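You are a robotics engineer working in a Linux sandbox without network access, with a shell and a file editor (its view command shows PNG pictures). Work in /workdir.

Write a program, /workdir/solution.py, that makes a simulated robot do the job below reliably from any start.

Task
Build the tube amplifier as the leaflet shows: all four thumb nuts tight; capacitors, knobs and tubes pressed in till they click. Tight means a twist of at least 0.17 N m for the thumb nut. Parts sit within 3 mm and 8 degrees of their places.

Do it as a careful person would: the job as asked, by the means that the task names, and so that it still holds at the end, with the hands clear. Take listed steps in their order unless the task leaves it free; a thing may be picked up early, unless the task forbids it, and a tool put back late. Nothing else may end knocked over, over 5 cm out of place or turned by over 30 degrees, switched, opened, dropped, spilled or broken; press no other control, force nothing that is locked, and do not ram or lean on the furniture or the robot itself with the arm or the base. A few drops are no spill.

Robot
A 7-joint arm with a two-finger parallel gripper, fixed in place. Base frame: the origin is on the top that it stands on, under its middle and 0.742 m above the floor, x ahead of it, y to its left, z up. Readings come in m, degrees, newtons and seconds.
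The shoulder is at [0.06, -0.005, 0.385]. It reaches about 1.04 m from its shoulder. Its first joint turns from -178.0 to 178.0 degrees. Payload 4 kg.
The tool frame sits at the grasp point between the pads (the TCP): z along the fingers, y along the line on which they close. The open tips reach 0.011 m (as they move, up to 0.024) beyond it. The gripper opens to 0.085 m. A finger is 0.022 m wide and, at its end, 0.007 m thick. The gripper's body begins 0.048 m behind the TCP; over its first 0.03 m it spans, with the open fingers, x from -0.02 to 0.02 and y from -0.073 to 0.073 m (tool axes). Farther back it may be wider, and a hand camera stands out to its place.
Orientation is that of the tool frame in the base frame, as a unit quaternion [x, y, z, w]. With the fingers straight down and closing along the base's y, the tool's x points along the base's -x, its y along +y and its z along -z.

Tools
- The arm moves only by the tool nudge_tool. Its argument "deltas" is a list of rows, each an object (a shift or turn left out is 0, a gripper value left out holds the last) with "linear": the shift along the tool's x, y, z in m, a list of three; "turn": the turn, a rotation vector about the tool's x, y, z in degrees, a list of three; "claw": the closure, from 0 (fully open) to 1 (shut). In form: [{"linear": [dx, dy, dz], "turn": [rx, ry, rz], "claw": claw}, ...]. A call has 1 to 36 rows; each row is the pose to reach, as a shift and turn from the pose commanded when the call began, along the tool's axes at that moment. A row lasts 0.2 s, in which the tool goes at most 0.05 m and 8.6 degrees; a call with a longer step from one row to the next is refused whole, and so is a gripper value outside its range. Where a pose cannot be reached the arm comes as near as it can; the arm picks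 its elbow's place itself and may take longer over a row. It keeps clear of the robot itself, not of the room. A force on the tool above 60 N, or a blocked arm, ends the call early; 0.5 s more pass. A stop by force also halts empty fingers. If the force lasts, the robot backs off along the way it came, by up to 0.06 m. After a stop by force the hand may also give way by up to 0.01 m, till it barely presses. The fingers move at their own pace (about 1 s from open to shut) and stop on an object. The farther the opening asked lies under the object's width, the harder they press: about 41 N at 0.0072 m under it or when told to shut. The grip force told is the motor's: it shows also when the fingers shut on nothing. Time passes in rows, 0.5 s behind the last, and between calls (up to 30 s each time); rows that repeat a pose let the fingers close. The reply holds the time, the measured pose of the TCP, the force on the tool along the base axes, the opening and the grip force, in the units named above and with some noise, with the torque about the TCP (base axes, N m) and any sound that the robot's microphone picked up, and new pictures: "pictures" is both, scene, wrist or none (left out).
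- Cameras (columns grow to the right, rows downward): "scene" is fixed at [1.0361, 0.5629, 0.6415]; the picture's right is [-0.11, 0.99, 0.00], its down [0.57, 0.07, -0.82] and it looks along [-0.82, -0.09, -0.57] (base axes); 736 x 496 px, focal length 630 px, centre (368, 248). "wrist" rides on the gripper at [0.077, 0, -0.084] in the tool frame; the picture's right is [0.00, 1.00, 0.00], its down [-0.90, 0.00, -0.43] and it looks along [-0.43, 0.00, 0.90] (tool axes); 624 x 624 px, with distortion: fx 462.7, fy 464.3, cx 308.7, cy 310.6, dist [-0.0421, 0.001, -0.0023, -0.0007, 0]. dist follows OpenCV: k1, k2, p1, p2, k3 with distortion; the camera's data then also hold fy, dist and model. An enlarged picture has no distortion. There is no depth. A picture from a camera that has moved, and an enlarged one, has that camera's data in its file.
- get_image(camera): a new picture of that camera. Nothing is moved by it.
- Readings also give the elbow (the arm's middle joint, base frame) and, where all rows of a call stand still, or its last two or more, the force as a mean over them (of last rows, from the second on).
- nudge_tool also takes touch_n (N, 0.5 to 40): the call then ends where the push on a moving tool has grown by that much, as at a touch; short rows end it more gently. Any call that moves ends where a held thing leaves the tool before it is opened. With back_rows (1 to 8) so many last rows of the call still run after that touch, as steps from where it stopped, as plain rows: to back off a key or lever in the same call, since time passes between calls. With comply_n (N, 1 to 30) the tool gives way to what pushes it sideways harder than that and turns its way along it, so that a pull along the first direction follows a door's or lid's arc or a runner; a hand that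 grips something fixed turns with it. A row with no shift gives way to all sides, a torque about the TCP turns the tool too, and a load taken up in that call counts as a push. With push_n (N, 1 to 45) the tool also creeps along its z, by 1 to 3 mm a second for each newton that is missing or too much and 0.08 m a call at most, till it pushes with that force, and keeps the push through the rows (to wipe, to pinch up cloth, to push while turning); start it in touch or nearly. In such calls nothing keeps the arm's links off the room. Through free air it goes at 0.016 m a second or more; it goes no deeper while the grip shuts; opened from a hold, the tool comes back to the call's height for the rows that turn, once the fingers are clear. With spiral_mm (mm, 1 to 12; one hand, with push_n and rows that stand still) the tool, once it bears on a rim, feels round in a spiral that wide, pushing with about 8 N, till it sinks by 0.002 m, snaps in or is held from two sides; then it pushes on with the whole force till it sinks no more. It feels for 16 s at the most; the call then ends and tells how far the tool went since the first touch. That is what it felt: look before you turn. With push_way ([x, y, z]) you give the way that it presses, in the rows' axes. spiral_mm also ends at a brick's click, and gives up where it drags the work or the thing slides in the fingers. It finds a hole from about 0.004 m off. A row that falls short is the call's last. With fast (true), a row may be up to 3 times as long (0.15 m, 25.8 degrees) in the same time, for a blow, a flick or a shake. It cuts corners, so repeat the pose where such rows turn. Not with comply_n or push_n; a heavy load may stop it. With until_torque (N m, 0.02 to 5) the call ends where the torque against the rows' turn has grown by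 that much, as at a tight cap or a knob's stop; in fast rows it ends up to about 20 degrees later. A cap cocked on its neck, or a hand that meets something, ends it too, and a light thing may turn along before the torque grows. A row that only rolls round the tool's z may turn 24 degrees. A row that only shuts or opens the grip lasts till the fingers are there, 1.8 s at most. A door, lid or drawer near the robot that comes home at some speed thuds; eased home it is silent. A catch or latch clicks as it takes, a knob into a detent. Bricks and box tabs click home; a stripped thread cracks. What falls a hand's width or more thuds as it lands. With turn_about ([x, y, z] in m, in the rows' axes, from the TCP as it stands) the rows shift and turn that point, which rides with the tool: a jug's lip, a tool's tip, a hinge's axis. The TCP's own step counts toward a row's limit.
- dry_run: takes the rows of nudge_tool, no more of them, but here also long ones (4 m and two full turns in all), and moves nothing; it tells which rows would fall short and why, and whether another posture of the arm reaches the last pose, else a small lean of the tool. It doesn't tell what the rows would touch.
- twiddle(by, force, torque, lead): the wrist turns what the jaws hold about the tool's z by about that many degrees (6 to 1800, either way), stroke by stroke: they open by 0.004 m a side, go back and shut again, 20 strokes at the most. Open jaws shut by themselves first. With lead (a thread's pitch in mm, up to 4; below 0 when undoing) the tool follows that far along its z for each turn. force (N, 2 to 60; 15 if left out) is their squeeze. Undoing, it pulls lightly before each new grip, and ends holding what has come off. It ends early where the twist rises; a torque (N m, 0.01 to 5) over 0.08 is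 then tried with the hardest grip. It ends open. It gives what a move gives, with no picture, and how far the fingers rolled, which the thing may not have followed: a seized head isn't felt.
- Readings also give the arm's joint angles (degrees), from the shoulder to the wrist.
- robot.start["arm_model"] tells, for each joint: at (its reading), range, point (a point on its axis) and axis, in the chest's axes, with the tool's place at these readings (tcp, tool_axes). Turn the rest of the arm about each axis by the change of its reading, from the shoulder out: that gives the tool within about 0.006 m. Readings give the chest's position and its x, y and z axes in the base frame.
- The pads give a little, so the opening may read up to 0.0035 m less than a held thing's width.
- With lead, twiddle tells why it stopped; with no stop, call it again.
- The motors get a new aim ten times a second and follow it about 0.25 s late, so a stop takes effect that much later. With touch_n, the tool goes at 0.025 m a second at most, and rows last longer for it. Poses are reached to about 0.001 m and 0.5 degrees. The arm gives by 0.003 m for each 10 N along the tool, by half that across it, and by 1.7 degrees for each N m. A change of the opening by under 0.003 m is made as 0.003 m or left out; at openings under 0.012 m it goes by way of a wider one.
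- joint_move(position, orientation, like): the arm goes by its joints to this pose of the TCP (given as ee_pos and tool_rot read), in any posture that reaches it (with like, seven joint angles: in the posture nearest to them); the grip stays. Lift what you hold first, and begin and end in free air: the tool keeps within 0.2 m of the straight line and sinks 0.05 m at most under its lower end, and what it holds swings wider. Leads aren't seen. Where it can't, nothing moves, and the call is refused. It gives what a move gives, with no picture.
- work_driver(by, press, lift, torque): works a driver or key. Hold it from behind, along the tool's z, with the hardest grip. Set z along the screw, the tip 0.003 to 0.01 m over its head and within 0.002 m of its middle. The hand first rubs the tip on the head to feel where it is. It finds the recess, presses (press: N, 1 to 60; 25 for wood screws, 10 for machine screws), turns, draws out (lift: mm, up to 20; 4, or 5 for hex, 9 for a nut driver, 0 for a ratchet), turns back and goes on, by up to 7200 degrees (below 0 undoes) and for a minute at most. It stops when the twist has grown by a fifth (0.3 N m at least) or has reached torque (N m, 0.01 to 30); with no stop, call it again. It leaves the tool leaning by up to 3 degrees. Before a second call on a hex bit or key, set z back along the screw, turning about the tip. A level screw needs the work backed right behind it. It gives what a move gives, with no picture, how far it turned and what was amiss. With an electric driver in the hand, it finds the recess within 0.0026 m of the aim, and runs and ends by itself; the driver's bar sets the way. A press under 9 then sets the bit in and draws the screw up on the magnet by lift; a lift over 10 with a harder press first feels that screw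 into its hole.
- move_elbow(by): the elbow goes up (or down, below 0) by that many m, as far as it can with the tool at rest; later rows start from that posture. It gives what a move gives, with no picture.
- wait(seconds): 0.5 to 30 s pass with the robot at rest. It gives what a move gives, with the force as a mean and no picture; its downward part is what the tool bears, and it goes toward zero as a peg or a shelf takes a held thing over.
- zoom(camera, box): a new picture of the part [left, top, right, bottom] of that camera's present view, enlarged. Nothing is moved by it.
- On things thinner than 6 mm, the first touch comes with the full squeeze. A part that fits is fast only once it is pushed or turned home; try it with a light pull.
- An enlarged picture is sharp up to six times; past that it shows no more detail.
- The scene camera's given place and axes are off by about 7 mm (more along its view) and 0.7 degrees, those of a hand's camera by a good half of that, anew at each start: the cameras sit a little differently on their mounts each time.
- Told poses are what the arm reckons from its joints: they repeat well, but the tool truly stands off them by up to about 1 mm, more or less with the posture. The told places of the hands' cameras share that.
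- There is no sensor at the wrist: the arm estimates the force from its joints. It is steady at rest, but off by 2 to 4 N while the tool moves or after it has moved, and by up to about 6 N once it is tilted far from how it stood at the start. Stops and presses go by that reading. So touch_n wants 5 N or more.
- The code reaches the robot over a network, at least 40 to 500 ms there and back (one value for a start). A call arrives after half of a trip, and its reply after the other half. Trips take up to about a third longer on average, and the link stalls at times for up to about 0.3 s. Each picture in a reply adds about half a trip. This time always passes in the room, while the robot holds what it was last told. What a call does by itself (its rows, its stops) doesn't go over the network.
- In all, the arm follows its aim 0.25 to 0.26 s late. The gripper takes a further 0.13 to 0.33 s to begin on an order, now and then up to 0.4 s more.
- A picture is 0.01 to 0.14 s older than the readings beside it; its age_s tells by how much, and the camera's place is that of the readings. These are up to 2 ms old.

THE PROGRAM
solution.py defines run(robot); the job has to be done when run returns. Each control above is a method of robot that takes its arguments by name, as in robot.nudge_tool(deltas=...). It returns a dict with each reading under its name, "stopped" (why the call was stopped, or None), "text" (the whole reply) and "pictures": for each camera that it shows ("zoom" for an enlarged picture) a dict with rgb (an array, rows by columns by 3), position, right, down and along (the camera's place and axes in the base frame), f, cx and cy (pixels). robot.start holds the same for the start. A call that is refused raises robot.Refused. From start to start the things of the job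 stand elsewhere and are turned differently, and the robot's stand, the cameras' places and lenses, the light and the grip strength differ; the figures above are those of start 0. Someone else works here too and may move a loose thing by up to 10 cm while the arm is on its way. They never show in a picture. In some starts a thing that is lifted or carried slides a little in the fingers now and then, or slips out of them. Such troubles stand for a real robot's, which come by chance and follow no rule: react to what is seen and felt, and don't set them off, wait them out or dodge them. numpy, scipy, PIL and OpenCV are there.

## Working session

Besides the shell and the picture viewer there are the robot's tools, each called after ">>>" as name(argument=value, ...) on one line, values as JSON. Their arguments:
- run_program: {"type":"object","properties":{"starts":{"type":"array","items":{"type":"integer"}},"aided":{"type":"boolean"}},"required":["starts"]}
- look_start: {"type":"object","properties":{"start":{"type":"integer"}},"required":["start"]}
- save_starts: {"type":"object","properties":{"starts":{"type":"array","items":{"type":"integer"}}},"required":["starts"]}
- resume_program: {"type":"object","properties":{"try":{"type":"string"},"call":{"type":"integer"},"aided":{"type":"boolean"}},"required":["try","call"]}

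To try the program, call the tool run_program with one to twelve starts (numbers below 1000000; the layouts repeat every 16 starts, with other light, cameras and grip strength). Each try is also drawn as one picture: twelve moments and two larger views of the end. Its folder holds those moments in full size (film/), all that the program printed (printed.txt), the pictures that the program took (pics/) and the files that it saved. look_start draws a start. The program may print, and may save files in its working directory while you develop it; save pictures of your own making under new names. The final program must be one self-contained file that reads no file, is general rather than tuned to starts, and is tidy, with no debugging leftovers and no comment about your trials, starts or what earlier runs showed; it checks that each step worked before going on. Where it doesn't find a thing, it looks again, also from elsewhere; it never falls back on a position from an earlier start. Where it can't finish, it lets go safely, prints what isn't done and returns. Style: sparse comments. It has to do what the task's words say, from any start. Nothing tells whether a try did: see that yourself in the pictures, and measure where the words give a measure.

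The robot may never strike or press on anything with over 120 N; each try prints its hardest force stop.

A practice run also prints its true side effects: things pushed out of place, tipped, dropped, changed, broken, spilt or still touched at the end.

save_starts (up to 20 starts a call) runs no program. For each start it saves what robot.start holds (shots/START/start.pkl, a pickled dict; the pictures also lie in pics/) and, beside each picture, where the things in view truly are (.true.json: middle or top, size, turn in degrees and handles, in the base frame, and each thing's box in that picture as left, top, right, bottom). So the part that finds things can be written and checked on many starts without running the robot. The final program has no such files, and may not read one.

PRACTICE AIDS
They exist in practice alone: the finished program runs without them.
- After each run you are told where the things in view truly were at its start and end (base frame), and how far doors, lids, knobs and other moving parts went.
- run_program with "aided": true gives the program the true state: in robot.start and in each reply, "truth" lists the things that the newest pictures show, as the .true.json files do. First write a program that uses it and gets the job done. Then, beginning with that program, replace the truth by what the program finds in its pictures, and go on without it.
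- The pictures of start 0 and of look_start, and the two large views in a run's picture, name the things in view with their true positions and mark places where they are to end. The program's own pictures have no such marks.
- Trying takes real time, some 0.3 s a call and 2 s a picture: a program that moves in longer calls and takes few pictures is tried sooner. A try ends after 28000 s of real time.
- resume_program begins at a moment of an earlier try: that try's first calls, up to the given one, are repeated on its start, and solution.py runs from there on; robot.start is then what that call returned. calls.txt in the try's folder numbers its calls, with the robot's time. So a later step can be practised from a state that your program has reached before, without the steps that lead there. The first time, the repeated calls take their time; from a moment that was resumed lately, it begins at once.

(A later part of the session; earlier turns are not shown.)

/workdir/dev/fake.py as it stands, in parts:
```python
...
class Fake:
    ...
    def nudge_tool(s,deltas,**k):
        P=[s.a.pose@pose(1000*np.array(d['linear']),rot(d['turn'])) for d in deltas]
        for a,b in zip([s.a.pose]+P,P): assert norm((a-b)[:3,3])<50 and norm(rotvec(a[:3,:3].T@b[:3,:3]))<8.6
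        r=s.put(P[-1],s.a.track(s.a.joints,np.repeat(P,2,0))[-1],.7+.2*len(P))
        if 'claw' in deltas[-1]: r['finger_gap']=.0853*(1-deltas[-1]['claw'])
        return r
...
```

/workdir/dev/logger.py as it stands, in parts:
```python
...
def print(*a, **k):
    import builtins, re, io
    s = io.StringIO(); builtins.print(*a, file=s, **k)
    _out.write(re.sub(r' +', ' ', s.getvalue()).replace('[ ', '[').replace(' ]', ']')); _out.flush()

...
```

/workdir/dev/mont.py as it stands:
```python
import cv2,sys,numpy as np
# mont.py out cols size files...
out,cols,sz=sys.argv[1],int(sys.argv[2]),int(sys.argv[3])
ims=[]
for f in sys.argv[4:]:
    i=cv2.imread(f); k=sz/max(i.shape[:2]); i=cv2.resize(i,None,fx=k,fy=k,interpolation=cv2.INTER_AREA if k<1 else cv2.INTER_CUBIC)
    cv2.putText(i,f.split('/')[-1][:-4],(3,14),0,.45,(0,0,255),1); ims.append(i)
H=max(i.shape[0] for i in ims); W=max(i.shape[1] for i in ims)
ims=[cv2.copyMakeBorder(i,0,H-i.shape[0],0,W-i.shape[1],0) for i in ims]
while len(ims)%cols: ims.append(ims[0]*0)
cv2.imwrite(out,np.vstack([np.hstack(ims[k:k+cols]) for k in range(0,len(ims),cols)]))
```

```bash
cd /workdir; p=runs/047_start120013/pics; python3 dev/mont.py dev/m0.png 4 330 $p/768_zoom.png $p/770_zoom.png $p/772_zoom.png $p/774_zoom.png $p/783_zoom.png $p/785_zoom.png $p/787_zoom.png $p/789_zoom.png $p/792_zoom.png $p/794_zoom.png $p/796_zoom.png $p/798_zoom.png; grep -h "PUSH\|strokes\|inspect tube\|GOT\|TROUB" runs/044_*/out.txt | cut -c1-220 | head -80
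```

```text
inspect tube 0.25 [269.9 281. 10.5] t77 h-169.2 STATE seek47 call 47
inspect tube 0.49 [275.6 276.6 2.6] t92 h179.4 up 1 
 strokes 30 149 47 [(11, 85, -22, 40, -76), (12, 85, -22, 40, -91), (21, 85, -22, 40, -91)]
 lag [0.1 -1.8 -4.] PUSH tube 85 False None [17.8 -36.4 -1.5] [18.5 -35.5 0.] 61
inspect tube 0.53 [275.3 253.8 3.] t92 h-170.7 up 1 
 strokes 36 126 45 [(8, 0, 10, 40, -66), (9, 0, 0, 40, -66), (10, 0, 10, 40, -81)]
 lag [-0.1 0.1 -1.1] PUSH tube 0 False None [23.3 -32.4 -0.] [24.3 -31.8 0.] 72
inspect tube 0.47 [287.3 236.7 4.7] t94 h-171.3 up 1 
 strokes 34 121 41 [(2, 85, 0, 40, -81), (2, 85, 0, 40, -66), (3, 0, 22, 40, -66)]
 lag [-0.2 0.7 0.8] PUSH tube 85 False None [15.2 -37.6 -0.9] [14.8 -37.1 0.] 83
inspect tube 0.48 [295.4 195.8 3.6] t93 h-163.3 up 1 
GOT IT
inspect tube 0.39 [275.4 276. 4.3] t94 h178.9 up 1 
 strokes 33 144 49 [(11, 85, -22, 40, -76), (13, 85, -22, 40, -91), (16, 85, -22, 40, -76)]
 lag [-0.6 -1. -2.3] PUSH tube 85 False None [17.5 -35.4 -0.3] [18.1 -35.7 0.] 49
inspect tube 0.49 [275.8 259.1 4.2] t92 h-169.4 up 1 
 strokes 35 130 47 [(7, 0, 10, 40, -64), (10, 0, 10, 40, -79), (13, 0, 0, 40, -64)]
 lag [0.1 -0.3 0.2] PUSH tube 0 False None [24.9 -31.2 0.1] [25. -31.3 0.] 60
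inspect tube 0.5 [282.5 247.5 3.9] t94 h-170.3 up 1 
 strokes 32 130 44 [(7, 85, -10, 40, -80), (7, 85, 0, 40, -95), (10, 85, 0, 40, -80)]
 lag [-0.2 -0.5 -0.2] PUSH tube 85 False None [15.7 -36.5 0.3] [15.5 -36.9 0.] 71
inspect tube 0.46 [284.5 211. 3.8] t92 h171.9 up 1 
 strokes 38 114 44 [(-2, 0, -22, 40, 52), (-1, 0, -22, 40, 67), (1, 0, -22, 35, 82)]
 lag [-0.2 -0.5 -0.4] PUSH tube 0 False None [16.7 36.2 0.5] [17. 36.2 0.] 82
inspect tube 0.52 [288.8 231. 2.9] t94 h-154.0 up 1 
 strokes 38 106 34 [(0, 85, 10, 40, -79), (0, 85, 0, 40, -79), (0, 85, 0, 40, -64)]
 lag [0.1 -0.5 0.1] PUSH tube 85 False None [16.2 -37. -0.2] [16.3 -36.5 0.] 93
inspect tube 0.5 [305.5 202.8 4.4] t91 h-127.0 up 1 
GOT IT
inspect tube 0.5 [276. 276.5 2.4] t93 h179.0 up 1 
 strokes 32 145 49 [(11, 85, -22, 40, -76), (13, 85, -22, 40, -91), (17, 85, -22, 40, -76)]
 lag [-0.6 -1.6 -4.] PUSH tube 85 False None [18.4 -35.5 -0.8] [18.2 -35.6 0.] 51
inspect tube 0.39 [276.8 256.2 4.4] t92 h-169.4 up 1 
 strokes 34 130 45 [(7, 0, 10, 40, -64), (10, 0, 10, 40, -79), (11, 0, 0, 40, -64)]
 lag [0. -0. -0.2] PUSH tube 0 False None [25. -30.8 0.5] [25. -31.2 0.] 62
inspect tube 0.51 [277. 256.5 3.4] t91 h-169.3 up 1 
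 strokes 34 130 45 [(10, 0, 10, 40, -64), (11, 0, 0, 40, -64), (12, 85, -22, 40, -64)]
 lag [-0.2 -0.4 -0.3] PUSH tube 0 False None [25.2 -30.9 -0.8] [25. -31.2 0.] 73
inspect tube 0.51 [287.1 241.8 3.3] t91 h-170.1 up 1 
 strokes 36 118 42 [(4, 85, 0, 40, -95), (4, 85, 10, 40, -80), (5, 85, 0, 40, -80)]
 lag [0.3 0.3 1.1] PUSH tube 85 False None [5.7 -40. 0.3] [5.5 -39.6 0.] 84
inspect tube 0.46 [290.9 200.2 2.7] t93 h-165.0 up 1 
GOT IT
inspect tube 0.26 [273.7 275.3 6.8] t93 h178.8 STATE seek47 call 47
inspect tube 0.51 [275.6 276.5 3.4] t92 h179.5 up 1 
 strokes 30 149 47 [(11, 85, -22, 40, -76), (12, 85, -22, 40, -91), (21, 85, -22, 40, -91)]
 lag [-0.5 -1.4 -3.] PUSH tube 85 False None [18.4 -35.7 -0.2] [18.5 -35.5 0.] 57
inspect tube 0.5 [274.9 256.1 3.7] t92 h-173.2 up 1 
 strokes 34 131 46 [(8, 0, 10, 40, -68), (10, 0, 10, 40, -83), (10, 0, 0, 40, -68)]
 lag [0.4 0.2 -0.3] PUSH tube 0 False None [23.5 -33. 0.3] [22.9 -32.8 0.] 68
inspect tube 0.5 [283.9 241.1 3.9] t91 h-173.9 up 1 
 strokes 35 122 41 [(3, 85, 0, 40, -84), (5, 85, 0, 40, -69), (6, 85, -10, 40, -69)]
 lag [0.1 -0.6 -0.6] PUSH tube 85 False None [13.2 -37.6 0.7] [13.2 -37.8 0.] 79
inspect tube 0.48 [288.4 201.3 3.3] t94 h-170.3 up 1 
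GOT IT
inspect tube 0.38 [275.6 276.7 2.4] t91 h179.9 up 1 
 strokes 29 151 47 [(13, 85, -22, 40, -75), (14, 85, -22, 40, -90), (18, 85, -22, 40, -105)]
 lag [0.1 -2.3 -4.8] PUSH tube 85 False None [18.6 -35.6 -1.7] [18.8 -35.3 0.] 53
inspect tube 0.48 [273. 258.9 4.2] t91 h-172.3 up 1 
 strokes 32 137 46 [(8, 0, 10, 40, -67), (10, 0, 10, 40, -82), (13, 0, 10, 40, -97)]
 lag [-0.1 -0.1 0.2] PUSH tube 0 False None [24. -33.2 -0.3] [23.4 -32.5 0.] 64
inspect tube 0.5 [279.8 247.3 3.2] t92 h-173.1 up 1 
 strokes 32 131 44 [(10, 0, 0, 40, -68), (10, 85, -10, 40, -83), (10, 0, 0, 40, -83)]
 lag [0.5 -0.3 0.] PUSH tube 0 False None [22.1 -32.9 -0.4] [22.9 -32.8 0.] 75
inspect tube 0.51 [289.8 230.8 3.4] t93 h-174.4 up 1 
 strokes 31 126 36 [(2, 85, 10, 40, -84), (3, 85, 0, 40, -69), (3, 85, 0, 40, -84)]
 lag [0.6 0.9 0.8] PUSH tube 85 False None [13. -38.5 -0.4] [12.8 -37.9 0.] 86
inspect tube 0.54 [301.1 198.9 3.7] t92 h-136.8 up 1 
GOT IT
inspect tube 0.49 [275.9 276.4 2.6] t95 h178.7 up 1 
 strokes 30 149 48 [(12, 85, -22, 40, -76), (13, 85, -22, 40, -91), (18, 85, -22, 40, -76)]
 lag [-1.1 -0.7 -3.6] PUSH tube 85 False None [17.7 -35.5 -0.3] [18. -35.7 0.] 53
inspect tube 0.48 [274.8 265.3 3.7] t91 h-174.2 up 1 
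 strokes 33 138 46 [(14, 85, -22, 40, -84), (15, 0, 10, 40, -84), (15, 0, 10, 40, -69)]
 lag [-0.1 -1.1 -3.5] PUSH tube 85 False None [12.5 -37.9 -0.5] [12.9 -37.9 0.] 64
inspect tube 0.44 [275.9 246.2 4.3] t91 h-170.4 up 1 
 strokes 35 125 46 [(5, 0, 10, 40, -65), (7, 0, 10, 40, -80), (7, 0, 0, 40, -65)]
 lag [0.3 -0. -0.5] PUSH tube 0 False None [24.2 -31.8 0.6] [24.4 -31.7 0.] 75
inspect tube 0.51 [278. 242.7 3.6] t92 h-170.5 up 1 
 strokes 37 119 46 [(6, 0, 22, 40, -81), (8, 0, 0, 40, -66), (8, 0, 10, 40, -66)]
```

View /workdir/dev/m0.png

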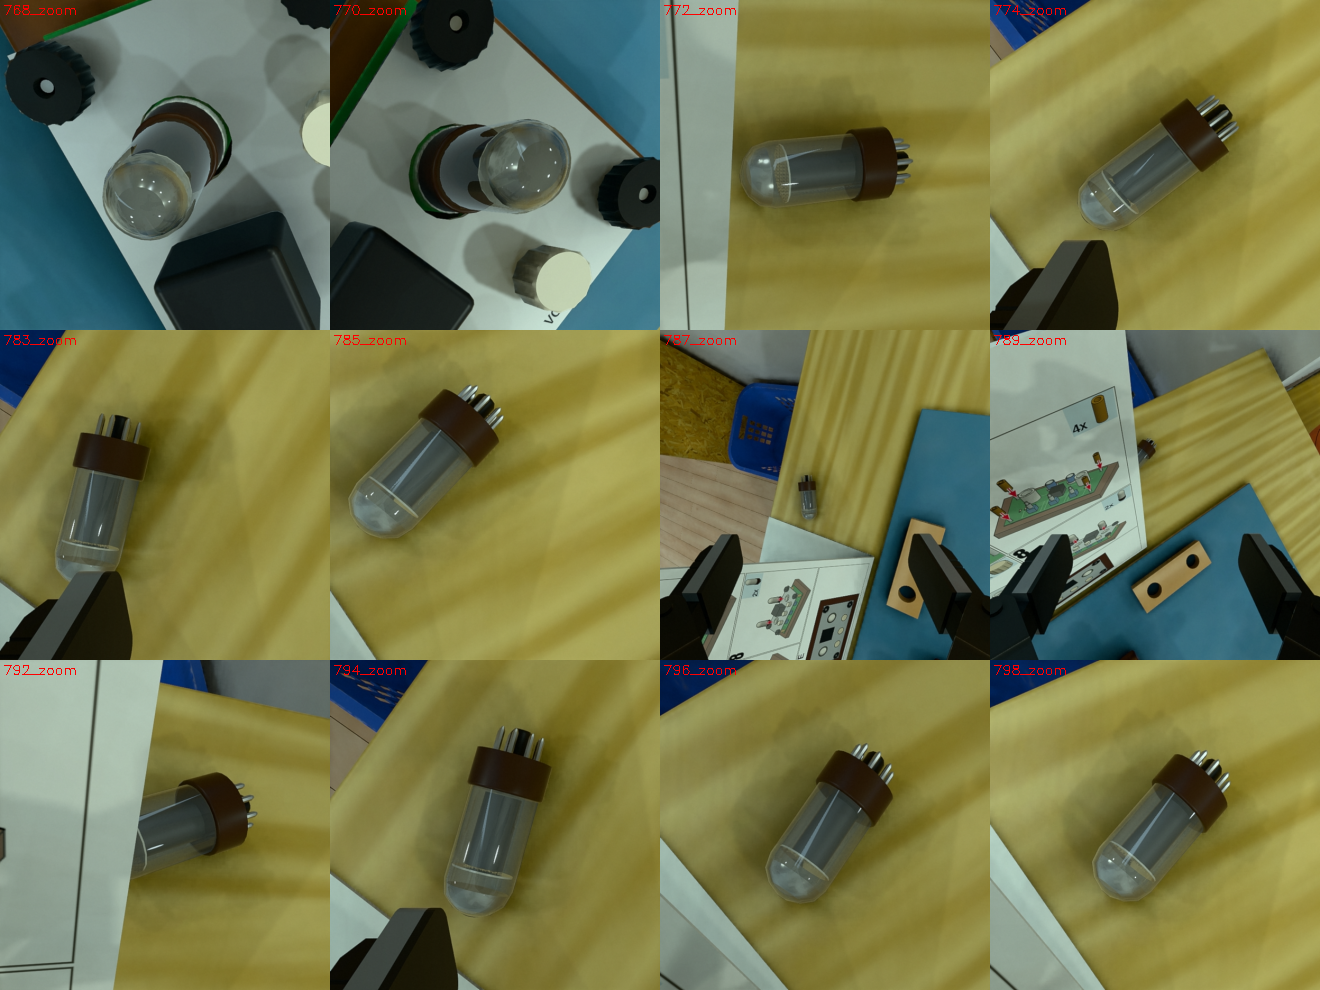

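```bash
cd /workdir
cat > solution.py <<'E'
import numpy as np


def run(robot):
    s = robot.start
    print({k: np.round(s[k], 4).tolist() for k in ("ee_pos", "tool_rot", "ft_force", "finger_gap") if k in s}, s.get("stopped"))
    for camera, half in (("scene", 60), ("wrist", 200)):
        r = robot.get_image(camera=camera)
        print([t for t in r.get("truth", []) if "tube" in str(t)])
        p = r["pictures"][camera]
        d = np.array([0.612, 0.76, 0.01]) - p["position"]
        u, v = (p["f"] * d @ p[a] / (d @ p["along"]) + p[c] for a, c in (("right", "cx"), ("down", "cy")))
        h, w = p["rgb"].shape[:2]
        u, v = np.clip(u, half, w - half), np.clip(v, half, h - half)
        robot.zoom(camera=camera, box=[int(u - half), int(v - half), int(u + half), int(v + half)])
E
```

```text
(no output)
```

>>> resume_program(try="047_start120013", call=719, aided=true)

```text
start 120013: the program ran to its end; ended at 2149 s after 4 calls; force stops 0; side effects: va tube1 is still touched; picture: runs/048_start120013/film.png
truly, at the start (base frame, m): amplifier plinth middle [0.412, 0.417, 0.039], turned 13.0 degrees; circuit board middle [0.143, 0.427, 0.025], turned 13.0 degrees; cover plate middle [0.672, 0.493, 0.021], turned 13.0 degrees; brass spacer middle [0.101, 0.278, 0.016], turned 13.0 degrees; brass spacer middle [0.149, 0.29, 0.016], turned 13.0 degrees; brass spacer middle [0.338, 0.21, 0.007], turned 68.0 degrees; brass spacer middle [0.464, 0.175, 0.007], turned -60.0 degrees; capacitor middle [0.478, 0.557, 0.011], turned 41.0 degrees; capacitor middle [0.254, 0.538, 0.011], turned -69.0 degrees; thumb nut middle [0.631, 0.299, -0.001], turned -152.0 degrees; thumb nut middle [0.639, 0.357, 0.008], turned 147.0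 degrees; thumb nut middle [0.731, 0.192, -0.001], turned 6.0 degrees; thumb nut middle [0.715, 0.326, 0.005], turned -59.0 degrees; amplifier tube middle [0.423, 0.533, 0.016], turned 151.0 degrees; amplifier tube middle [0.616, 0.758, 0.007], turned 101.0 degrees; control knob middle [0.552, 0.224, 0.002], turned -130.0 degrees
truly, at the end (base frame, m): amplifier plinth middle [0.413, 0.417, 0.039], turned 13.0 degrees; circuit board middle [0.413, 0.418, 0.056], turned 13.0 degrees; cover plate middle [0.413, 0.417, 0.082], turned 13.0 degrees; brass spacer middle [0.337, 0.353, 0.05], turned -14.0 degrees; brass spacer middle [0.509, 0.393, 0.05], turned -22.0 degrees; brass spacer middle [0.489, 0.482, 0.05], turned -34.0 degrees; thumb nut middle [0.488, 0.482, 0.073], turned 104.0 degrees; thumb nut middle [0.316, 0.443, 0.073], turned 166.0 degrees; thumb nut middle [0.337, 0.353, 0.073], turned 62.0 degrees; thumb nut middle [0.509, 0.392, 0.073], turned 46.0 degrees; amplifier tube middle [0.463, 0.445, 0.094], turned -56.0 degrees; amplifier tube middle [0.616, 0.759, 0.007], turned 102.0 degrees; control knob middle [0.377, 0.372, 0.077], turned -92.0 degrees; control knob middle [0.465, 0.392, 0.077], turned 35.0 degrees; control knob middle [0.421, 0.382, 0.077], turned 120.0 degrees; amplifier leaflet middle [0.35, 0.685, 0.126], turned 13.0 degrees
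{'ee_pos': [0.6697, 0.7427, 0.0389], 'tool_rot': [0.773, 0.426, 0.438, -0.174], 'ft_force': [3.5, -1.1, 7.7], 'finger_gap': 0.0852} None
[{'name': 'amplifier tube', 'centre': [0.463, 0.445, 0.094], 'size': [0.028, 0.028, 0.07], 'yaw': -56.0, 'tilt': 0, 'foot_top_z': [0.059, 0.129]}, {'name': 'amplifier tube', 'centre': [0.616, 0.759, 0.007], 'size': [0.028, 0.028, 0.07], 'yaw': 102.0, 'tilt': 91, 'foot_top_z': [-0.013, 0.027]}]
[{'name': 'amplifier tube', 'centre': [0.463, 0.445, 0.094], 'size': [0.028, 0.028, 0.07], 'yaw': -56.0, 'tilt': 0, 'foot_top_z': [0.059, 0.129]}, {'name': 'amplifier tube', 'centre': [0.616, 0.759, 0.007], 'size': [0.028, 0.028, 0.07], 'yaw': 102.0, 'tilt': 91, 'foot_top_z': [-0.013, 0.027]}]
```

```bash
cd /workdir; p=runs/048_start120013/pics; ls $p; python3 dev/mont.py dev/m0.png 2 560 $(ls $p/*.png | tail -4)
```

```text
781_scene.json
781_scene.png
782_zoom.json
782_zoom.png
783_wrist.json
783_wrist.png
784_zoom.json
784_zoom.png
```

View /workdir/dev/m0.png

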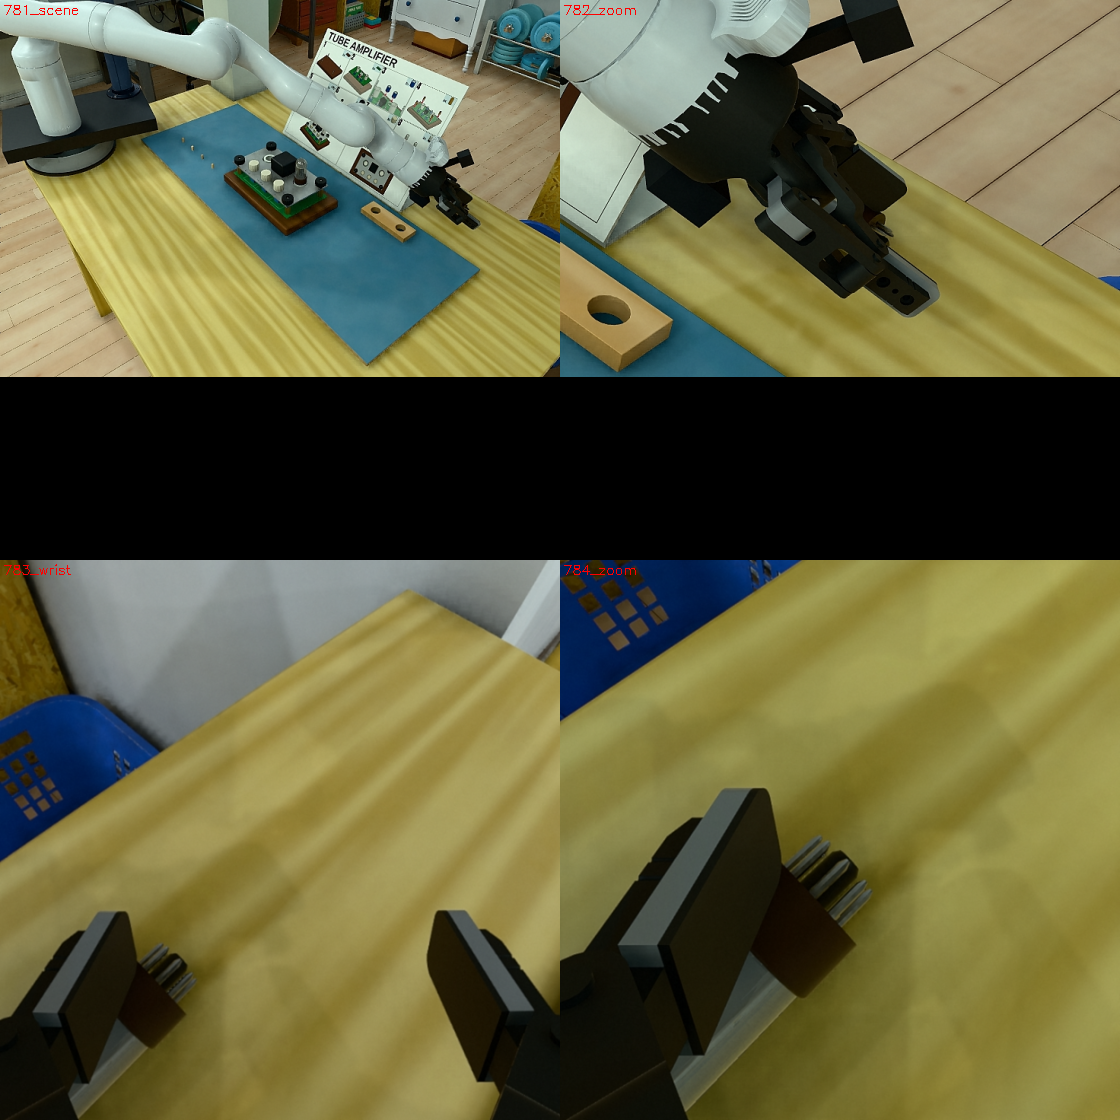

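```bash
cd /workdir; cat > solution.py <<'E'
import numpy as np
from scipy.spatial.transform import Rotation


def run(robot):
    r = robot.start
    R = Rotation.from_quat(r["tool_rot"]).as_matrix()

    def go(shift, n):
        rows = [{"linear": (R.T @ np.array(shift) * k / n / 1000).tolist()} for k in range(1, n + 1)]
        r = robot.nudge_tool(deltas=rows, touch_n=14, pictures="wrist")
        print(np.round(np.array(r["ee_pos"]) * 1000, 1), r["ft_force"], r["stopped"],
              [(t["centre"], t["yaw"], t["tilt"]) for t in r.get("truth", []) if "tube" in t["name"] and t["centre"][1] > 0.6])

    for k in range(7):
        go(np.array([18, -35.6, 0]) * 6 / 40, 3)
    go([0, 0, 48], 6)
    go([0, 0, 1], 6)
E
```

```text
(no output)
```

>>> resume_program(try="047_start120013", call=719, aided=true)

```text
start 120013: the program ran to its end; ended at 2164 s after 9 calls; force stops 0; side effects: none; picture: runs/049_start120013/film.png
truly, at the start (base frame, m): amplifier plinth middle [0.412, 0.417, 0.039], turned 13.0 degrees; circuit board middle [0.143, 0.427, 0.025], turned 13.0 degrees; cover plate middle [0.672, 0.493, 0.021], turned 13.0 degrees; brass spacer middle [0.101, 0.278, 0.016], turned 13.0 degrees; brass spacer middle [0.149, 0.29, 0.016], turned 13.0 degrees; brass spacer middle [0.338, 0.21, 0.007], turned 68.0 degrees; brass spacer middle [0.464, 0.175, 0.007], turned -60.0 degrees; capacitor middle [0.478, 0.557, 0.011], turned 41.0 degrees; capacitor middle [0.254, 0.538, 0.011], turned -69.0 degrees; thumb nut middle [0.631, 0.299, -0.001], turned -152.0 degrees; thumb nut middle [0.639, 0.357, 0.008], turned 147.0 degrees; thumb nut middle [0.731, 0.192, -0.001], turned 6.0 degrees; thumb nut middle [0.715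, 0.326, 0.005], turned -59.0 degrees; amplifier tube middle [0.423, 0.533, 0.016], turned 151.0 degrees; amplifier tube middle [0.616, 0.758, 0.007], turned 101.0 degrees; control knob middle [0.552, 0.224, 0.002], turned -130.0 degrees
truly, at the end (base frame, m): amplifier plinth middle [0.413, 0.417, 0.039], turned 13.0 degrees; circuit board middle [0.413, 0.418, 0.056], turned 13.0 degrees; cover plate middle [0.413, 0.417, 0.082], turned 13.0 degrees; brass spacer middle [0.337, 0.353, 0.05], turned -14.0 degrees; brass spacer middle [0.509, 0.393, 0.05], turned -22.0 degrees; brass spacer middle [0.489, 0.482, 0.05], turned -34.0 degrees; thumb nut middle [0.488, 0.482, 0.073], turned 104.0 degrees; thumb nut middle [0.316, 0.443, 0.073], turned 166.0 degrees; thumb nut middle [0.337, 0.353, 0.073], turned 62.0 degrees; thumb nut middle [0.509, 0.392, 0.073], turned 46.0 degrees; amplifier tube middle [0.463, 0.445, 0.094], turned -56.0 degrees; amplifier tube middle [0.62, 0.738, 0.007], turned 132.0 degrees; control knob middle [0.377, 0.372, 0.077], turned -92.0 degrees; control knob middle [0.465, 0.392, 0.077], turned 35.0 degrees; control knob middle [0.421, 0.382, 0.077], turned 120.0 degrees; amplifier leaflet middle [0.35, 0.685, 0.126], turned 13.0 degrees
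[670.7 738.9  39.6] [1.9, -1.3, 7.0] None [([0.616, 0.757, 0.007], 102.0, 90)]
[674.5 732.5  40.8] [1.7, -0.5, 5.3] None [([0.618, 0.754, 0.009], 102.0, 86)]
[678.3 726.5  41.2] [2.5, -2.7, 6.4] None [([0.62, 0.752, 0.011], 100.0, 81)]
[681.3 720.6  40.7] [2.7, -3.6, 5.2] None [([0.622, 0.748, 0.012], 97.0, 77)]
[683.8 714.4  38.3] [1.7, -3.8, 3.4] None [([0.625, 0.744, 0.014], 89.0, 71)]
[685.3 708.7  35.3] [2.4, -5.3, 1.3] None [([0.626, 0.739, 0.015], 81.0, 70)]
[688.3 703.9  34.6] [2.3, -2.8, -1.1] None [([0.62, 0.738, 0.007], 132.0, 92)]
[688.5 704.1  82.8] [1.8, -1.7, -0.6] None [([0.62, 0.738, 0.007], 132.0, 92)]
[688.3 703.9  83.2] [2.1, -2.1, -0.8] None [([0.62, 0.738, 0.007], 132.0, 92)]
```

```bash
cd /workdir; sed -i 's/np.array(\[18, -35.6, 0\])/np.array([8.3, -39.1, 0])/' solution.py
```

```text
(no output)
```

>>> resume_program(try="047_start120013", call=719, aided=true)

```text
start 120013: the program ran to its end; ended at 2164 s after 9 calls; force stops 0; side effects: none; picture: runs/050_start120013/film.png
truly, at the start (base frame, m): amplifier plinth middle [0.412, 0.417, 0.039], turned 13.0 degrees; circuit board middle [0.143, 0.427, 0.025], turned 13.0 degrees; cover plate middle [0.672, 0.493, 0.021], turned 13.0 degrees; brass spacer middle [0.101, 0.278, 0.016], turned 13.0 degrees; brass spacer middle [0.149, 0.29, 0.016], turned 13.0 degrees; brass spacer middle [0.338, 0.21, 0.007], turned 68.0 degrees; brass spacer middle [0.464, 0.175, 0.007], turned -60.0 degrees; capacitor middle [0.478, 0.557, 0.011], turned 41.0 degrees; capacitor middle [0.254, 0.538, 0.011], turned -69.0 degrees; thumb nut middle [0.631, 0.299, -0.001], turned -152.0 degrees; thumb nut middle [0.639, 0.357, 0.008], turned 147.0 degrees; thumb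 nut middle [0.731, 0.192, -0.001], turned 6.0 degrees; thumb nut middle [0.715, 0.326, 0.005], turned -59.0 degrees; amplifier tube middle [0.423, 0.533, 0.016], turned 151.0 degrees; amplifier tube middle [0.616, 0.758, 0.007], turned 101.0 degrees; control knob middle [0.552, 0.224, 0.002], turned -130.0 degrees
truly, at the end (base frame, m): amplifier plinth middle [0.413, 0.417, 0.039], turned 13.0 degrees; circuit board middle [0.413, 0.418, 0.056], turned 13.0 degrees; cover plate middle [0.413, 0.417, 0.082], turned 13.0 degrees; brass spacer middle [0.337, 0.353, 0.05], turned -14.0 degrees; brass spacer middle [0.509, 0.393, 0.05], turned -22.0 degrees; brass spacer middle [0.489, 0.482, 0.05], turned -34.0 degrees; thumb nut middle [0.488, 0.482, 0.073], turned 104.0 degrees; thumb nut middle [0.316, 0.443, 0.073], turned 166.0 degrees; thumb nut middle [0.337, 0.353, 0.073], turned 62.0 degrees; thumb nut middle [0.509, 0.392, 0.073], turned 46.0 degrees; amplifier tube middle [0.463, 0.445, 0.094], turned -56.0 degrees; amplifier tube middle [0.619, 0.742, 0.007], turned 113.0 degrees; control knob middle [0.377, 0.372, 0.077], turned -92.0 degrees; control knob middle [0.465, 0.392, 0.077], turned 35.0 degrees; control knob middle [0.421, 0.382, 0.077], turned 120.0 degrees; amplifier leaflet middle [0.35, 0.685, 0.126], turned 13.0 degrees
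[670.6 737.9  39.9] [3.6, -1.5, 5.8] None [([0.616, 0.757, 0.007], 102.0, 91)]
[672.1 731.   40.6] [2.1, -0.8, 4.7] None [([0.617, 0.753, 0.007], 102.0, 91)]
[673.3 724.8  40.6] [0.7, -3.7, 8.3] None [([0.618, 0.75, 0.007], 102.0, 91)]
[674.1 718.3  39. ] [1.0, -4.2, 6.1] None [([0.619, 0.746, 0.007], 101.0, 90)]
[675.4 712.   36.5] [0.2, -3.2, 1.8] None [([0.62, 0.743, 0.007], 103.0, 91)]
[676.8 706.   34.3] [2.5, -2.8, -0.3] None [([0.619, 0.742, 0.007], 113.0, 92)]
[678.1 700.1  35.5] [2.3, -2.5, -0.9] None [([0.619, 0.742, 0.007], 113.0, 92)]
[678.2 699.8  82.8] [1.9, -3.0, -0.1] None [([0.619, 0.742, 0.007], 113.0, 92)]
[678.3 700.   83.5] [1.8, -3.9, 0.6] None [([0.619, 0.742, 0.007], 113.0, 92)]
```

```bash
cd /workdir; cp bak/final_v2.py solution.py; sed -n 60,202p src/10_arm.py; cat dev/ed.py dev/final.py dev/tail.py
```

```text
    turn, lean = np.radians(q[..., 0]), np.radians(q[..., 1])
    upper = np.stack([np.sin(lean) * np.cos(turn), np.sin(lean) * np.sin(turn), np.cos(lean)], -1)
    return norm(420 * upper - [-50, 180, 450]) - 120


def strain(q):
    """How awkward joint angles are; 100 or more where they are not to be used."""
    outside = np.any((q < JOINT_SPAN[0]) | (q > JOINT_SPAN[1]), axis=-1) | (mast_room(q) < 5)
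    return (100 * outside + (q[..., 2] / 60) ** 2 + (q[..., 4] / 60) ** 2 + (q[..., 6] / 130) ** 4
            + (np.maximum(26 - q[..., 3], 0) / 10) ** 2 + (np.maximum(q[..., 3] - 130, 0) / 8) ** 2)


class Arm:
    def __init__(self, robot):
        self.robot = robot
        model, chest = robot.start["arm_model"], 1000 * np.array(robot.start["chest position"])
        self.pivots, self.axes, self.zero = 1000 * np.array(model["point"]) + chest, unit(model["axis"]), model["at"]
        self.tool = pose(1000 * np.array(model["tcp"]) + chest, np.transpose(model["tool_axes"]))
        self.shoulder = np.r_[self.pivots[0, :2], self.pivots[1, 2]]
        self.upper, self.fore, self.hand = norm(np.diff([*self.pivots[1::2], self.tool[:3, 3]], axis=0))
        self.clicked = False
        self.read(robot.start)
        self.aim = self.pose

    def read(self, reply):
        self.reply = reply
        self.pose = pose(1000 * np.array(reply["ee_pos"]), Rotation.from_quat(reply["tool_rot"]).as_matrix())
        self.joints = np.array(reply["joint angles"])
        self.force = np.array(reply["ft_force"])
        self.gap = min(1000 * reply["finger_gap"], OPEN)
        for sound in re.findall("snap|click|pop", reply.get("heard", "")):
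            self.clicked = sound != "pop"
        return reply

    def links(self, q):
        """The tool's pose and the joints' pivots and axes at these joint angles."""
        turns = pose(self.pivots) @ turned(self.axes * (q - self.zero)[:, None]) @ pose(-self.pivots)
        frames = np.array(list(itertools.accumulate(turns, np.matmul)))
        pivots, axes = (np.einsum("nij,nj->ni", frames[:, :3, :3], v) for v in (self.pivots, self.axes))
        return frames[-1] @ self.tool, pivots + frames[:, :3, 3], axes

    def track(self, q, poses):
        """The joint angles that the arm will take as it follows the poses from q."""
        found = []
        for goal in poses:
            for _ in range(2):
                T, pivots, axes = self.links(q)
                J = np.r_[np.cross(axes, T[:3, 3] - pivots).T / 1000, axes.T]
                miss = np.r_[np.degrees((goal - T)[:3, 3] / 1000), rotvec(goal[:3, :3] @ T[:3, :3].T)]
                q = q + J.T @ np.linalg.solve(J @ J.T + 1e-5 * np.eye(6), miss)
            found.append(q)
        return np.array(found)

    def keeps_clear(self, postures, solids):
        """Whether elbow and forearm keep off the solids and the mast, or at least get no nearer than at first."""
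        pivots = np.array([self.links(q)[1] for q in postures])
        forearm, radii = np.linspace(pivots[:, 3], pivots[:, 5], 7, axis=1), np.array([85] * 5 + [65, 45])
        room = np.min([(solid.distance(forearm) - radii).min(1) for solid in solids if solid not in STAND], axis=0)
        return all(gaps.min() > min(gaps[0], 0) - 2 for gaps in (room, mast_room(postures)))

    def posture(self, poses):
        """The least awkward joint angles for these poses."""
        R, wrist = poses[..., None, :3, :3], self.wrist(poses)[..., None, :]
        q1 = np.minimum(heading(wrist) + np.arange(-36, 37, 12), JOINT_SPAN[1, 0] - 6)
        ahead = np.sum(wrist * rot(q1[..., None] * Z)[..., 0], axis=-1)
        near = (norm(wrist) ** 2 + self.upper ** 2 - self.fore ** 2) / (2 * self.upper * np.hypot(ahead, wrist[..., 2]))
        q2 = np.degrees(np.arctan2(ahead, wrist[..., 2]) - np.arccos(np.clip(near, -1, 1)))
        upper = rot(q1[..., None] * Z) @ rot(q2[..., None] * Y)
        fore = np.sum(upper * wrist[..., None], axis=-2) - self.upper * Z
        q3, q4 = -heading(fore), np.where(near < 1, angle_between(fore, Z), 0)
        M = np.swapaxes(upper @ rot(-q3[..., None] * Z) @ rot(q4[..., None] * Y), -1, -2) @ R * [-1, -1, 1]
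        side = np.where(M[..., 0, 2:] < 0, -1, 1)
        q5, q6 = -heading(side * M[..., 2]), side[..., 0] * angle_between(M[..., 2], Z)
        q = np.stack([q1, q2, q3, q4, q5, q6, -heading(side * M[..., 2, :] * [-1, 1, 1])], -1)
        return np.take_along_axis(q, strain(q).argmin(-1)[..., None, None], -2)[..., 0, :]

    def wrist(self, T):
        """Where the wrist is, from the shoulder."""
        return T[..., :3, 3] - self.hand * T[..., :3, 2] - self.shoulder

    def within_reach(self, poses):
        return poses[norm(self.wrist(poses)) < self.upper + self.fore - 2]

    def raised(self, T, height, sideways):
        """T lifted to at least that height, and drawn sideways toward the middle of the arm's reach."""
        out = self.wrist(T) * [1, 1, 0]
        aside = sideways * np.sign(480 - norm(out))[..., None] * unit(out)
        return shifted(T, np.maximum(height - T[..., 2:3, 3], 0) * Z + aside)

    def twist(self, T):
        """A pose as bearing of the wrist, lean of the tool and its roll from 'camera outward'."""
        bearing = heading(self.wrist(T))
        lean = swing(-Z, T[..., :3, 2])
        return bearing, lean, wrap(heading((rot(-lean) @ T[..., :3, :3])[..., 0]) - bearing)

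    def line(self, start, goal, step=40.0, turn=8.0):
        """Poses on the straight way to goal that roll the way round which the last joint allows."""
        (b0, lean0, roll0), (b1, lean1, roll1) = self.twist(start), self.twist(goal)
        spin = wrap(b1 - b0) + roll1 - roll0
        if abs(wrap(spin)) < 20:
            spin = wrap(spin)
        shift = goal[:3, 3] - start[:3, 3]
        level = rot(-lean0) @ start[:3, :3]
        for count in itertools.count(max(1, int(np.ceil(max(norm(shift) / step, abs(spin) / turn))))):
            s = np.arange(count + 1)[:, None] / count
            R = rot(lean0 + s * (lean1 - lean0)) @ rot(s * spin * Z) @ level
            if norm(rotvec(np.swapaxes(R[:-1], 1, 2) @ R[1:])).max() <= turn + 0.1:
                return pose(start[:3, 3] + s * shift, R)[1:]

    def rows(self, poses, gaps=()):
        rows = [{"linear": (T[:3, 3] / 1000).tolist(), "turn": rotvec(T[:3, :3]).tolist()}
                for T in inverse(self.aim) @ np.array(poses)]
        for row, gap in zip(rows, gaps):
            if gap is not None:
                row["claw"] = float(np.clip(1 - gap / OPEN, 0, 1))
        return rows

    def follow(self, poses, gap=None, **options):
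        """Runs through the poses, with one opening or one for each; returns why the arm stopped early, or None."""
        gaps = gap if isinstance(gap, list) else [gap] * len(poses)
        for first in range(0, len(poses), 36):
            part = poses[first:first + 36]
            reply = self.read(self.robot.nudge_tool(deltas=self.rows(part, gaps[first:]), **options))
            stopped = reply["stopped"] or ("out of reach" if "out of reach" in reply["text"] else None)
            self.aim = self.pose if stopped or "push_n" in options or "comply_n" in options else part[-1]
            if stopped:
                return stopped
        return None

    def leave_mast(self):
        if mast_room(self.joints) < 15:
            q = self.joints - [25, 0, 0, 0, 0, 0, 0]
            with contextlib.suppress(self.robot.Refused):
                self.by_joints(self.links(q)[0], q)

    def by_joints(self, goal, like):
        self.read(self.robot.joint_move(position=(goal[:3, 3] / 1000).tolist(),
                                        orientation=Rotation.from_matrix(goal[:3, :3]).as_quat().tolist(),
                                        like=like.tolist()))
        self.aim = self.pose if self.reply["stopped"] else goal
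        return self.reply["stopped"]


def sub(p,a,b,n=1):
    import glob
    p=glob.glob('/workdir/src/'+p+'*')[0] if p[0].isdigit() else p
    s=open(p).read(); assert a in s,(p,a); open(p,'w').write(s.replace(a,b) if n==0 else s.replace(a,b,n))
def put(p,text):
    """replace top-level function/class (or method, if text is indented) of the same name; append if new"""
    import glob,re
    p=glob.glob('/workdir/src/'+p+'*')[0]; s=open(p).read(); text=text.strip('\n')
    ind,head=re.match(r'( *)((?:def|class) \w+)',text).groups()
    m=re.search(r'^'+ind+head+r'\b.*?(?=\n\n+ {0,%d}[^ \n]|\n*\Z)'%len(ind),s,re.S|re.M)
    open(p,'w').write(s[:m.start()]+text+s[m.end():] if m else s.rstrip('\n')+('\n\n' if ind else '\n\n\n')+text+'\n\n\n')
def drop(p,head,ind=''):
    import glob,re
    p=glob.glob('/workdir/src/'+p+'*')[0]; s=open(p).read()
    m=re.search(r'^'+ind+head+r'\b.*?\n\n+(?= {0,%d}[^ \n]|\Z)'%len(ind),s,re.S|re.M); open(p,'w').write(s[:m.start()]+s[m.end():])
import glob, re, ast, sys
s = ''.join(open(p).read() for p in sorted(glob.glob('/workdir/src/*.py')))
s = '\n'.join(l for l in s.split('\n') if not l.rstrip().endswith('#D'))
for a, b in [("    touched = close_in(arm, tool, tip_reach(gap) * Z, -Z, (26, 12, 4, 0))\n    stopped = arm.follow(", "    close_in(arm, tool, tip_reach(gap) * Z, -Z, (26, 12, 4, 0))\n    arm.follow("),
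             ("    _, bench.mount, share = refine_mount(", "    _, bench.mount, _ = refine_mount(")]:
    assert a in s, a
    s = s.replace(a, b)
s = re.sub(r'\n{4,}', '\n\n\n', s).rstrip('\n') + '\n'
out = sys.argv[1] if sys.argv[1:] else '/workdir/solution.py'
open(out, 'w').write(s)
tree = ast.parse(s)
for k, l in enumerate(s.split('\n'), 1):
    if len(l) > 120 or l != l.rstrip(): print('LONG/WS', k, len(l), l[:80])
loads = [n.id for n in ast.walk(tree) if isinstance(n, ast.Name) and isinstance(n.ctx, ast.Load)] + [n.attr for n in ast.walk(tree) if isinstance(n, ast.Attribute) and isinstance(n.ctx, ast.Load)]
import builtins
top = set()
for n in tree.body:
    if isinstance(n, (ast.FunctionDef, ast.ClassDef)): top.add(n.name)
    elif isinstance(n, (ast.Import, ast.ImportFrom)): top |= {(a.asname or a.name) for a in n.names}
    else: top |= {m.id for m in ast.walk(n) if isinstance(m, ast.Name) and isinstance(m.ctx, ast.Store)}
print('unused top', [t for t in top if t not in loads])
for f in ast.walk(tree):
    if isinstance(f, ast.FunctionDef):
        if f.name not in loads and not f.name.startswith('__'): print('unused def', f.name)
        st = {m.id for m in ast.walk(f) if isinstance(m, ast.Name) and isinstance(m.ctx, ast.Store)} | {a.arg for m in ast.walk(f) if isinstance(m, ast.arguments) for a in m.args + m.kwonlyargs + [x for x in (m.vararg, m.kwarg) if x]} | {m.name for m in ast.walk(f) if isinstance(m, (ast.FunctionDef, ast.ExceptHandler)) and m is not f and m.name}
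        ld = {m.id for m in ast.walk(f) if isinstance(m, ast.Name) and isinstance(m.ctx, ast.Load)}
        if st - ld - {'_', 'self'}: print('unused local', f.name, st - ld - {'_', 'self'})
        if f in tree.body and ld - st - top - set(dir(builtins)): print('UNDEFINED', f.name, ld - st - top - set(dir(builtins)))
print('unused attrs', {n.attr for n in ast.walk(tree) if isinstance(n, ast.Attribute) and isinstance(n.ctx, ast.Store)} - set(loads))
print(len(s.split('\n')), 'lines')

_run = run
def run(robot):
    import traceback, resource
    global R
    R = Logged(robot)
    try: _run(R)
    except Exception: print(traceback.format_exc())
    open('rss.txt','w').write(f'{resource.getrusage(0).ru_maxrss//1024} MB {time.process_time():.0f} s\n')
```

```bash
cd /workdir; cat src/55_fitting.py
```

```text
# ---------------------------------------------------------------- building

def move_plinth(bench, T):
    change = T @ inverse(bench.things[0].T)
    for thing in bench.built():
        thing.T = change @ thing.T


def sight_plinth(bench):
    """Finds what is built so far by its topmost big part, in case it has been moved."""
    plinth, top = bench.things[0], [thing for thing in bench.built() if thing.shape not in COUNTS][-1]
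    point = top.T[:3, 3]
    views = close_views(bench, point, None, flanks(bench, point), bench.built(), 330)
    T, share = match_slab(bench, views, top.shape, point, 280, [top], hints=[top.T])
    if top is plinth and T[:3, 0] @ top.T[:3, 0] < 0:
        T = T @ turned(180 * Z)
    print('plinth', round(share, 2), where(bench, T), (T - top.T)[:3, 3])  #D
    if share > 0.6 and norm(apply(T - top.T, top.shape.skin)).max() > 3:
        move_plinth(bench, T @ inverse(top.T) @ plinth.T)


def sight_studs(bench):
    """Finds the plinth's place to a fraction of a mm by its studs."""
    plinth = bench.things[0]
    whole = bench.look(apply(plinth.T, 50 * Z), 270, without=bench.built())
    T, _ = fit_pose([whole], PLINTH, plinth.T, [4, 4, 0, 0, 0, 2], [5, 3, 2])
    tips = [pose([x, y, 74]) for x, y in STUDS]
    views = [bench.picture(apply(T @ tip, -4 * Z), 20) for tip in tips]
    for reaches in ([3, 2, 1.5], [1, 0.6]):
        sights = [(view, *seen_outline(view, STUD, T @ tip),
                   lambda x, back=view.back, tip=tip: back @ nudged(T, x) @ tip) for view, tip in zip(views, tips)]
        x, share = fit_edges(sights, [3, 3, 0, 0, 0, 2], reaches)
        T = nudged(T, x)
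    print('studs', round(share, 2), (T - plinth.T)[:3, 3], off(bench, PLINTH, T))  #D
    if share < FOUND:
        raise Trouble("the studs are not where they were")
    move_plinth(bench, T)


def sight_mark(bench, step, spot):
    """Looks past the held part at its stud, ring, shaft or socket; returns how far that is from where it was."""
    arm, start, expected = bench.arm, bench.arm.aim, bench.things[0].T @ pose([*spot, step.top])
    blinds = hand_blinds(arm.gap) + placed(step.shape.solids, bench.grip)
    stops = shifted(start, np.array([far * rot(side * Z) @ X for far in (12, 25, 45) for side in range(0, 360, 45)]))
    free = (clearance(stops, bench.body(), bench.obstacles()) > 10) & (strain(arm.posture(stops)) < 100)

    def shown(tool):
        points = apply(inverse(tool) @ expected, step.mark.skin)
        framed = angle_between(points - LENS[:3, 3], LENS[:3, 2]) < 32
        return min(np.mean(framed & ~hidden(points, LENS[:3, 3], blinds)), 0.5) - norm((tool - start)[:3, 3]) / 200

    stop = max([start, *stops[free]], key=shown)
    bench.glide([stop])
    view = bench.picture(expected[:3, 3], 22)
    R.note('mark', shape=step.mark.name, T=expected, mount=bench.mount)  #D
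    bench.glide([start])
    T, share = search_pose([view], step.mark, expected, [2, 2, 0, 0, 0, 0], AROUND, placed(blinds, view.tool))
    print('  mark', round(share, 2), (T - expected)[:2, 3], norm((stop - start)[:3, 3]).round(), round(shown(stop), 2))  #D
    if share < FOUND:
        raise Trouble(f"the {step.mark.name} is not where it was")
    return (T - expected)[:3, 3]


def line_up(bench, step, spot, move):
    """Brings the held part to just over its mark; returns its place at home and the tool's pose for that."""
    small = step.shape in COUNTS
    foot = step.shape.half if small else 0
    entry = step.top - step.home + foot
    place = bench.things[0].T @ pose([*spot, step.home])
    goal = aimed(bench, move.leave, place)
    bench.travel(shifted(goal, (entry + 35) * Z), beyond=goal)
    check_grip(bench)
    if small:
        place = shifted(place, sight_mark(bench, step, spot))
    goal = aimed(bench, goal, place)
    if close_in(bench.arm, shifted(goal, entry * Z), apply(bench.grip, -foot * Z), -Z, (14, 8, 4.5, 2)):
        raise Trouble("something is in the way")
    return place, goal


def slide_on(bench, goal, slack):
    """Lowers the held part till it is about home; where it catches, it feels round for the way."""
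    arm = bench.arm
    for width, push in ((2, 9), (3, 9), (4, 9), (4, 12), (4, 12), (4, 12)):
        if not sink(arm, 6, 0.6):
            sink(arm, (arm.aim - goal)[2, 3] + 7, 1.2)
        brief(arm, goal)  #D
        if (arm.pose - goal)[2, 3] < slack:
            return
        arm.follow([arm.aim] * 2, push_n=push, spiral_mm=width, push_way=(-arm.aim[2, :3]).tolist())
        brief(arm, goal)  #D
        arm.follow(arm.line(arm.aim, shifted(arm.aim, arm.force * GIVE), 3))
        arm.aim = arm.pose
    raise Trouble(f"the {bench.held.shape.name} does not go on")


def hover(bench, thing, point, gap):
    """Brings the upright hand over a point of a part, rolled to where it has room; returns its pose at the point."""
    arm = bench.arm
    tools = pose(point, rot(np.arange(0, 360, 10)[:, None] * Z) @ DOWN)
    cost = (reach_cost(arm, tools) + room_cost(tools, [gap], bench.obstacles(thing), LIFT)
            + angle_between(tools[:, :3, 0], arm.pose[:3, 0]) / 200)
    tool = tools[cost.argmin()]
    bench.travel(shifted(tool, 30 * Z), gap, tool)
    return tool


def press_home(bench, thing):
    """Presses on a part with the shut finger tips, ever harder, till it clicks."""
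    arm = bench.arm
    tool = hover(bench, thing, apply(thing.T, (thing.shape.half + tip_reach(0)) * Z), 0)
    if not close_in(arm, tool, tip_reach(0) * Z, -Z, (14, 8)):
        sink(arm, 16, 0.8, 7)
    brief(arm, tool)  #D
    touch = arm.aim
    for force in (14, 22, 30, 38, 45, 51, 54):
        if arm.clicked or (arm.pose - tool)[2, 3] < -5:
            break
        arm.follow(arm.line(arm.aim, shifted(arm.aim, (arm.force - force * Z) * GIVE), 1))
    brief(arm, tool)  #D
    arm.follow([*arm.line(arm.aim, touch, 3), *arm.line(touch, shifted(touch, 45 * Z), 10)])
    if not arm.clicked:
        raise Trouble(f"the {thing.shape.name} does not click")


def screw_down(bench, thing):
    """Turns a nut that sits on its stud till it takes the twist asked for, or the fingers slip twice at nearly that."""
    arm, slips, tight = bench.arm, [], False
    point = hover(bench, thing, apply(thing.T, (tip_reach(24) - 1) * Z), 33)[:3, 3]
    for _ in range(7):
        level = pose(point, rot(swing(arm.pose[:3, 2], -Z)) @ arm.pose[:3, :3])
        if close_in(arm, level, tip_reach(24) * Z, -Z, (14, 1, 0) if arm.pose[2, 3] > point[2] + 14 else (1, 0)):
            raise Trouble("the fingers do not get round the thumb nut")
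        stopped = arm.read(bench.robot.twiddle(by=1800, lead=1, torque=0.28))["stopped"] or ""
        arm.aim = arm.pose
        brief(arm, thing.T)  #D
        slips += [float(twist) for twist in re.findall(r"at about ([\d.]+) N m", stopped)]
        tight = "torque asked for" in stopped or sum(twist >= 0.21 for twist in slips) >= 2
        if tight or len(slips) > 2 or stopped and "N m" not in stopped:
            break
    back_off(arm)
    if not tight:
        raise Trouble("the thumb nut does not get tight")


def sits(bench, thing, place, slack):
    """Looks whether a part stands straight at its place, at most slack too high."""
    shape, point = thing.shape, place[:3, 3]
    views = close_views(bench, point, shape.half + 15 if shape in COUNTS else None, flanks(bench, point), [thing], 220)
    R.note('after', shape=shape.name, T=place)  #D
    starts = [(0, 0, 3, 0, 0, 0), (0, 0, 6, 0, 0, 0), *AROUND]
    T, share = search_pose(views, shape, place, [1, 1, 3, 2, 2, 1], starts, bench.obstacles(thing))
    off_by, tilt = T[:3, 3] - point, angle_between(T[:3, 2], Z)
    print('  seat', round(share, 2), off_by.round(1), tilt.round(1), 'home', off(bench, shape, place))  #D
    return (share > (0.35 if bench.arm.clicked else 0.5) and norm(off_by[:2]) < 3.5 and abs(off_by[2]) < slack
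            and tilt < (7 if shape in COUNTS else 1.5))


def bring(bench, step, spot):
    """Takes a loose part to the spot and lets go of it as deep as it goes without force."""
    if step.shape not in COUNTS and not bench.on_plinth(bench.loose(step.shape)[0]):
        sight_studs(bench)
    move = fetch(bench, step, bench.things[0].T @ pose([*spot, step.home]))
    thing, bench.arm.clicked = bench.held, False
    place, goal = line_up(bench, step, spot, move)
    slide_on(bench, goal, step.slack)
    let_go(bench)
    back_off(bench.arm)
    thing.T = place
    return thing


def fit_part(bench, step, spot):
    shape, place = step.shape, bench.things[0].T @ pose([*spot, step.home])
    near = [thing for thing in bench.loose(shape) if norm((thing.T - place)[:2, 3]) < 5]
    if near and sits(bench, near[0], place, step.slack + 1):
        thing = near[0]
        thing.T = place
    else:
        thing = bring(bench, step, spot)
    if shape is NUT:
        screw_down(bench, thing)
    elif shape in (CAPACITOR, KNOB, TUBE) and not bench.arm.clicked:
        press_home(bench, thing)
    if not sits(bench, thing, thing.T, 2.5):
        raise Trouble(f"the {shape.name} does not sit as it should")
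    thing.fitted, bench.arm.clicked = True, False


def build(bench, jobs):
    """Does the jobs in their order and strikes them off; gives up after eight mishaps with one of them."""
    mishaps, astray = 0, None
    while jobs and mishaps < 8:
        step, spot = jobs[0]
        print('==', step.shape.name, spot, 't', bench.arm.reply['time'])  #D
        bench.arm.read(bench.robot.wait(seconds=0.5)); save(bench, str(len(jobs)) + 'abcdefg'[:mishaps])  #D
        try:
            if astray and not inspect(bench, astray):
                seek(bench, astray)
            if mishaps:
                sight_plinth(bench)
            fit_part(bench, step, spot)
            jobs.pop(0)
            mishaps, astray = 0, None
        except (Trouble, bench.robot.Refused) as trouble:
            print("TROUBLE", R.n, end=' ')  #D
            print(f"{step.shape.name}: {trouble}")
            mishaps, astray = mishaps + 1, bench.held
            free_hand(bench)


def run(robot):
    bench = Bench(robot)
    jobs = [(step, spot) for step in STEPS for spot in step.spots]
    for attempt in range(3):
        try:
            survey(bench, attempt)
        except (Trouble, robot.Refused) as trouble:
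            print(f"survey: {trouble}")
        else:
            with contextlib.suppress(Trouble, robot.Refused):
                build(bench, jobs)
                bench.look(bench.things[0].T[:3, 3], 450, without=bench.built())
            break
    print("Not done: " + ", ".join(step.shape.name for step, _ in jobs) if jobs else "The amplifier is built.")
```

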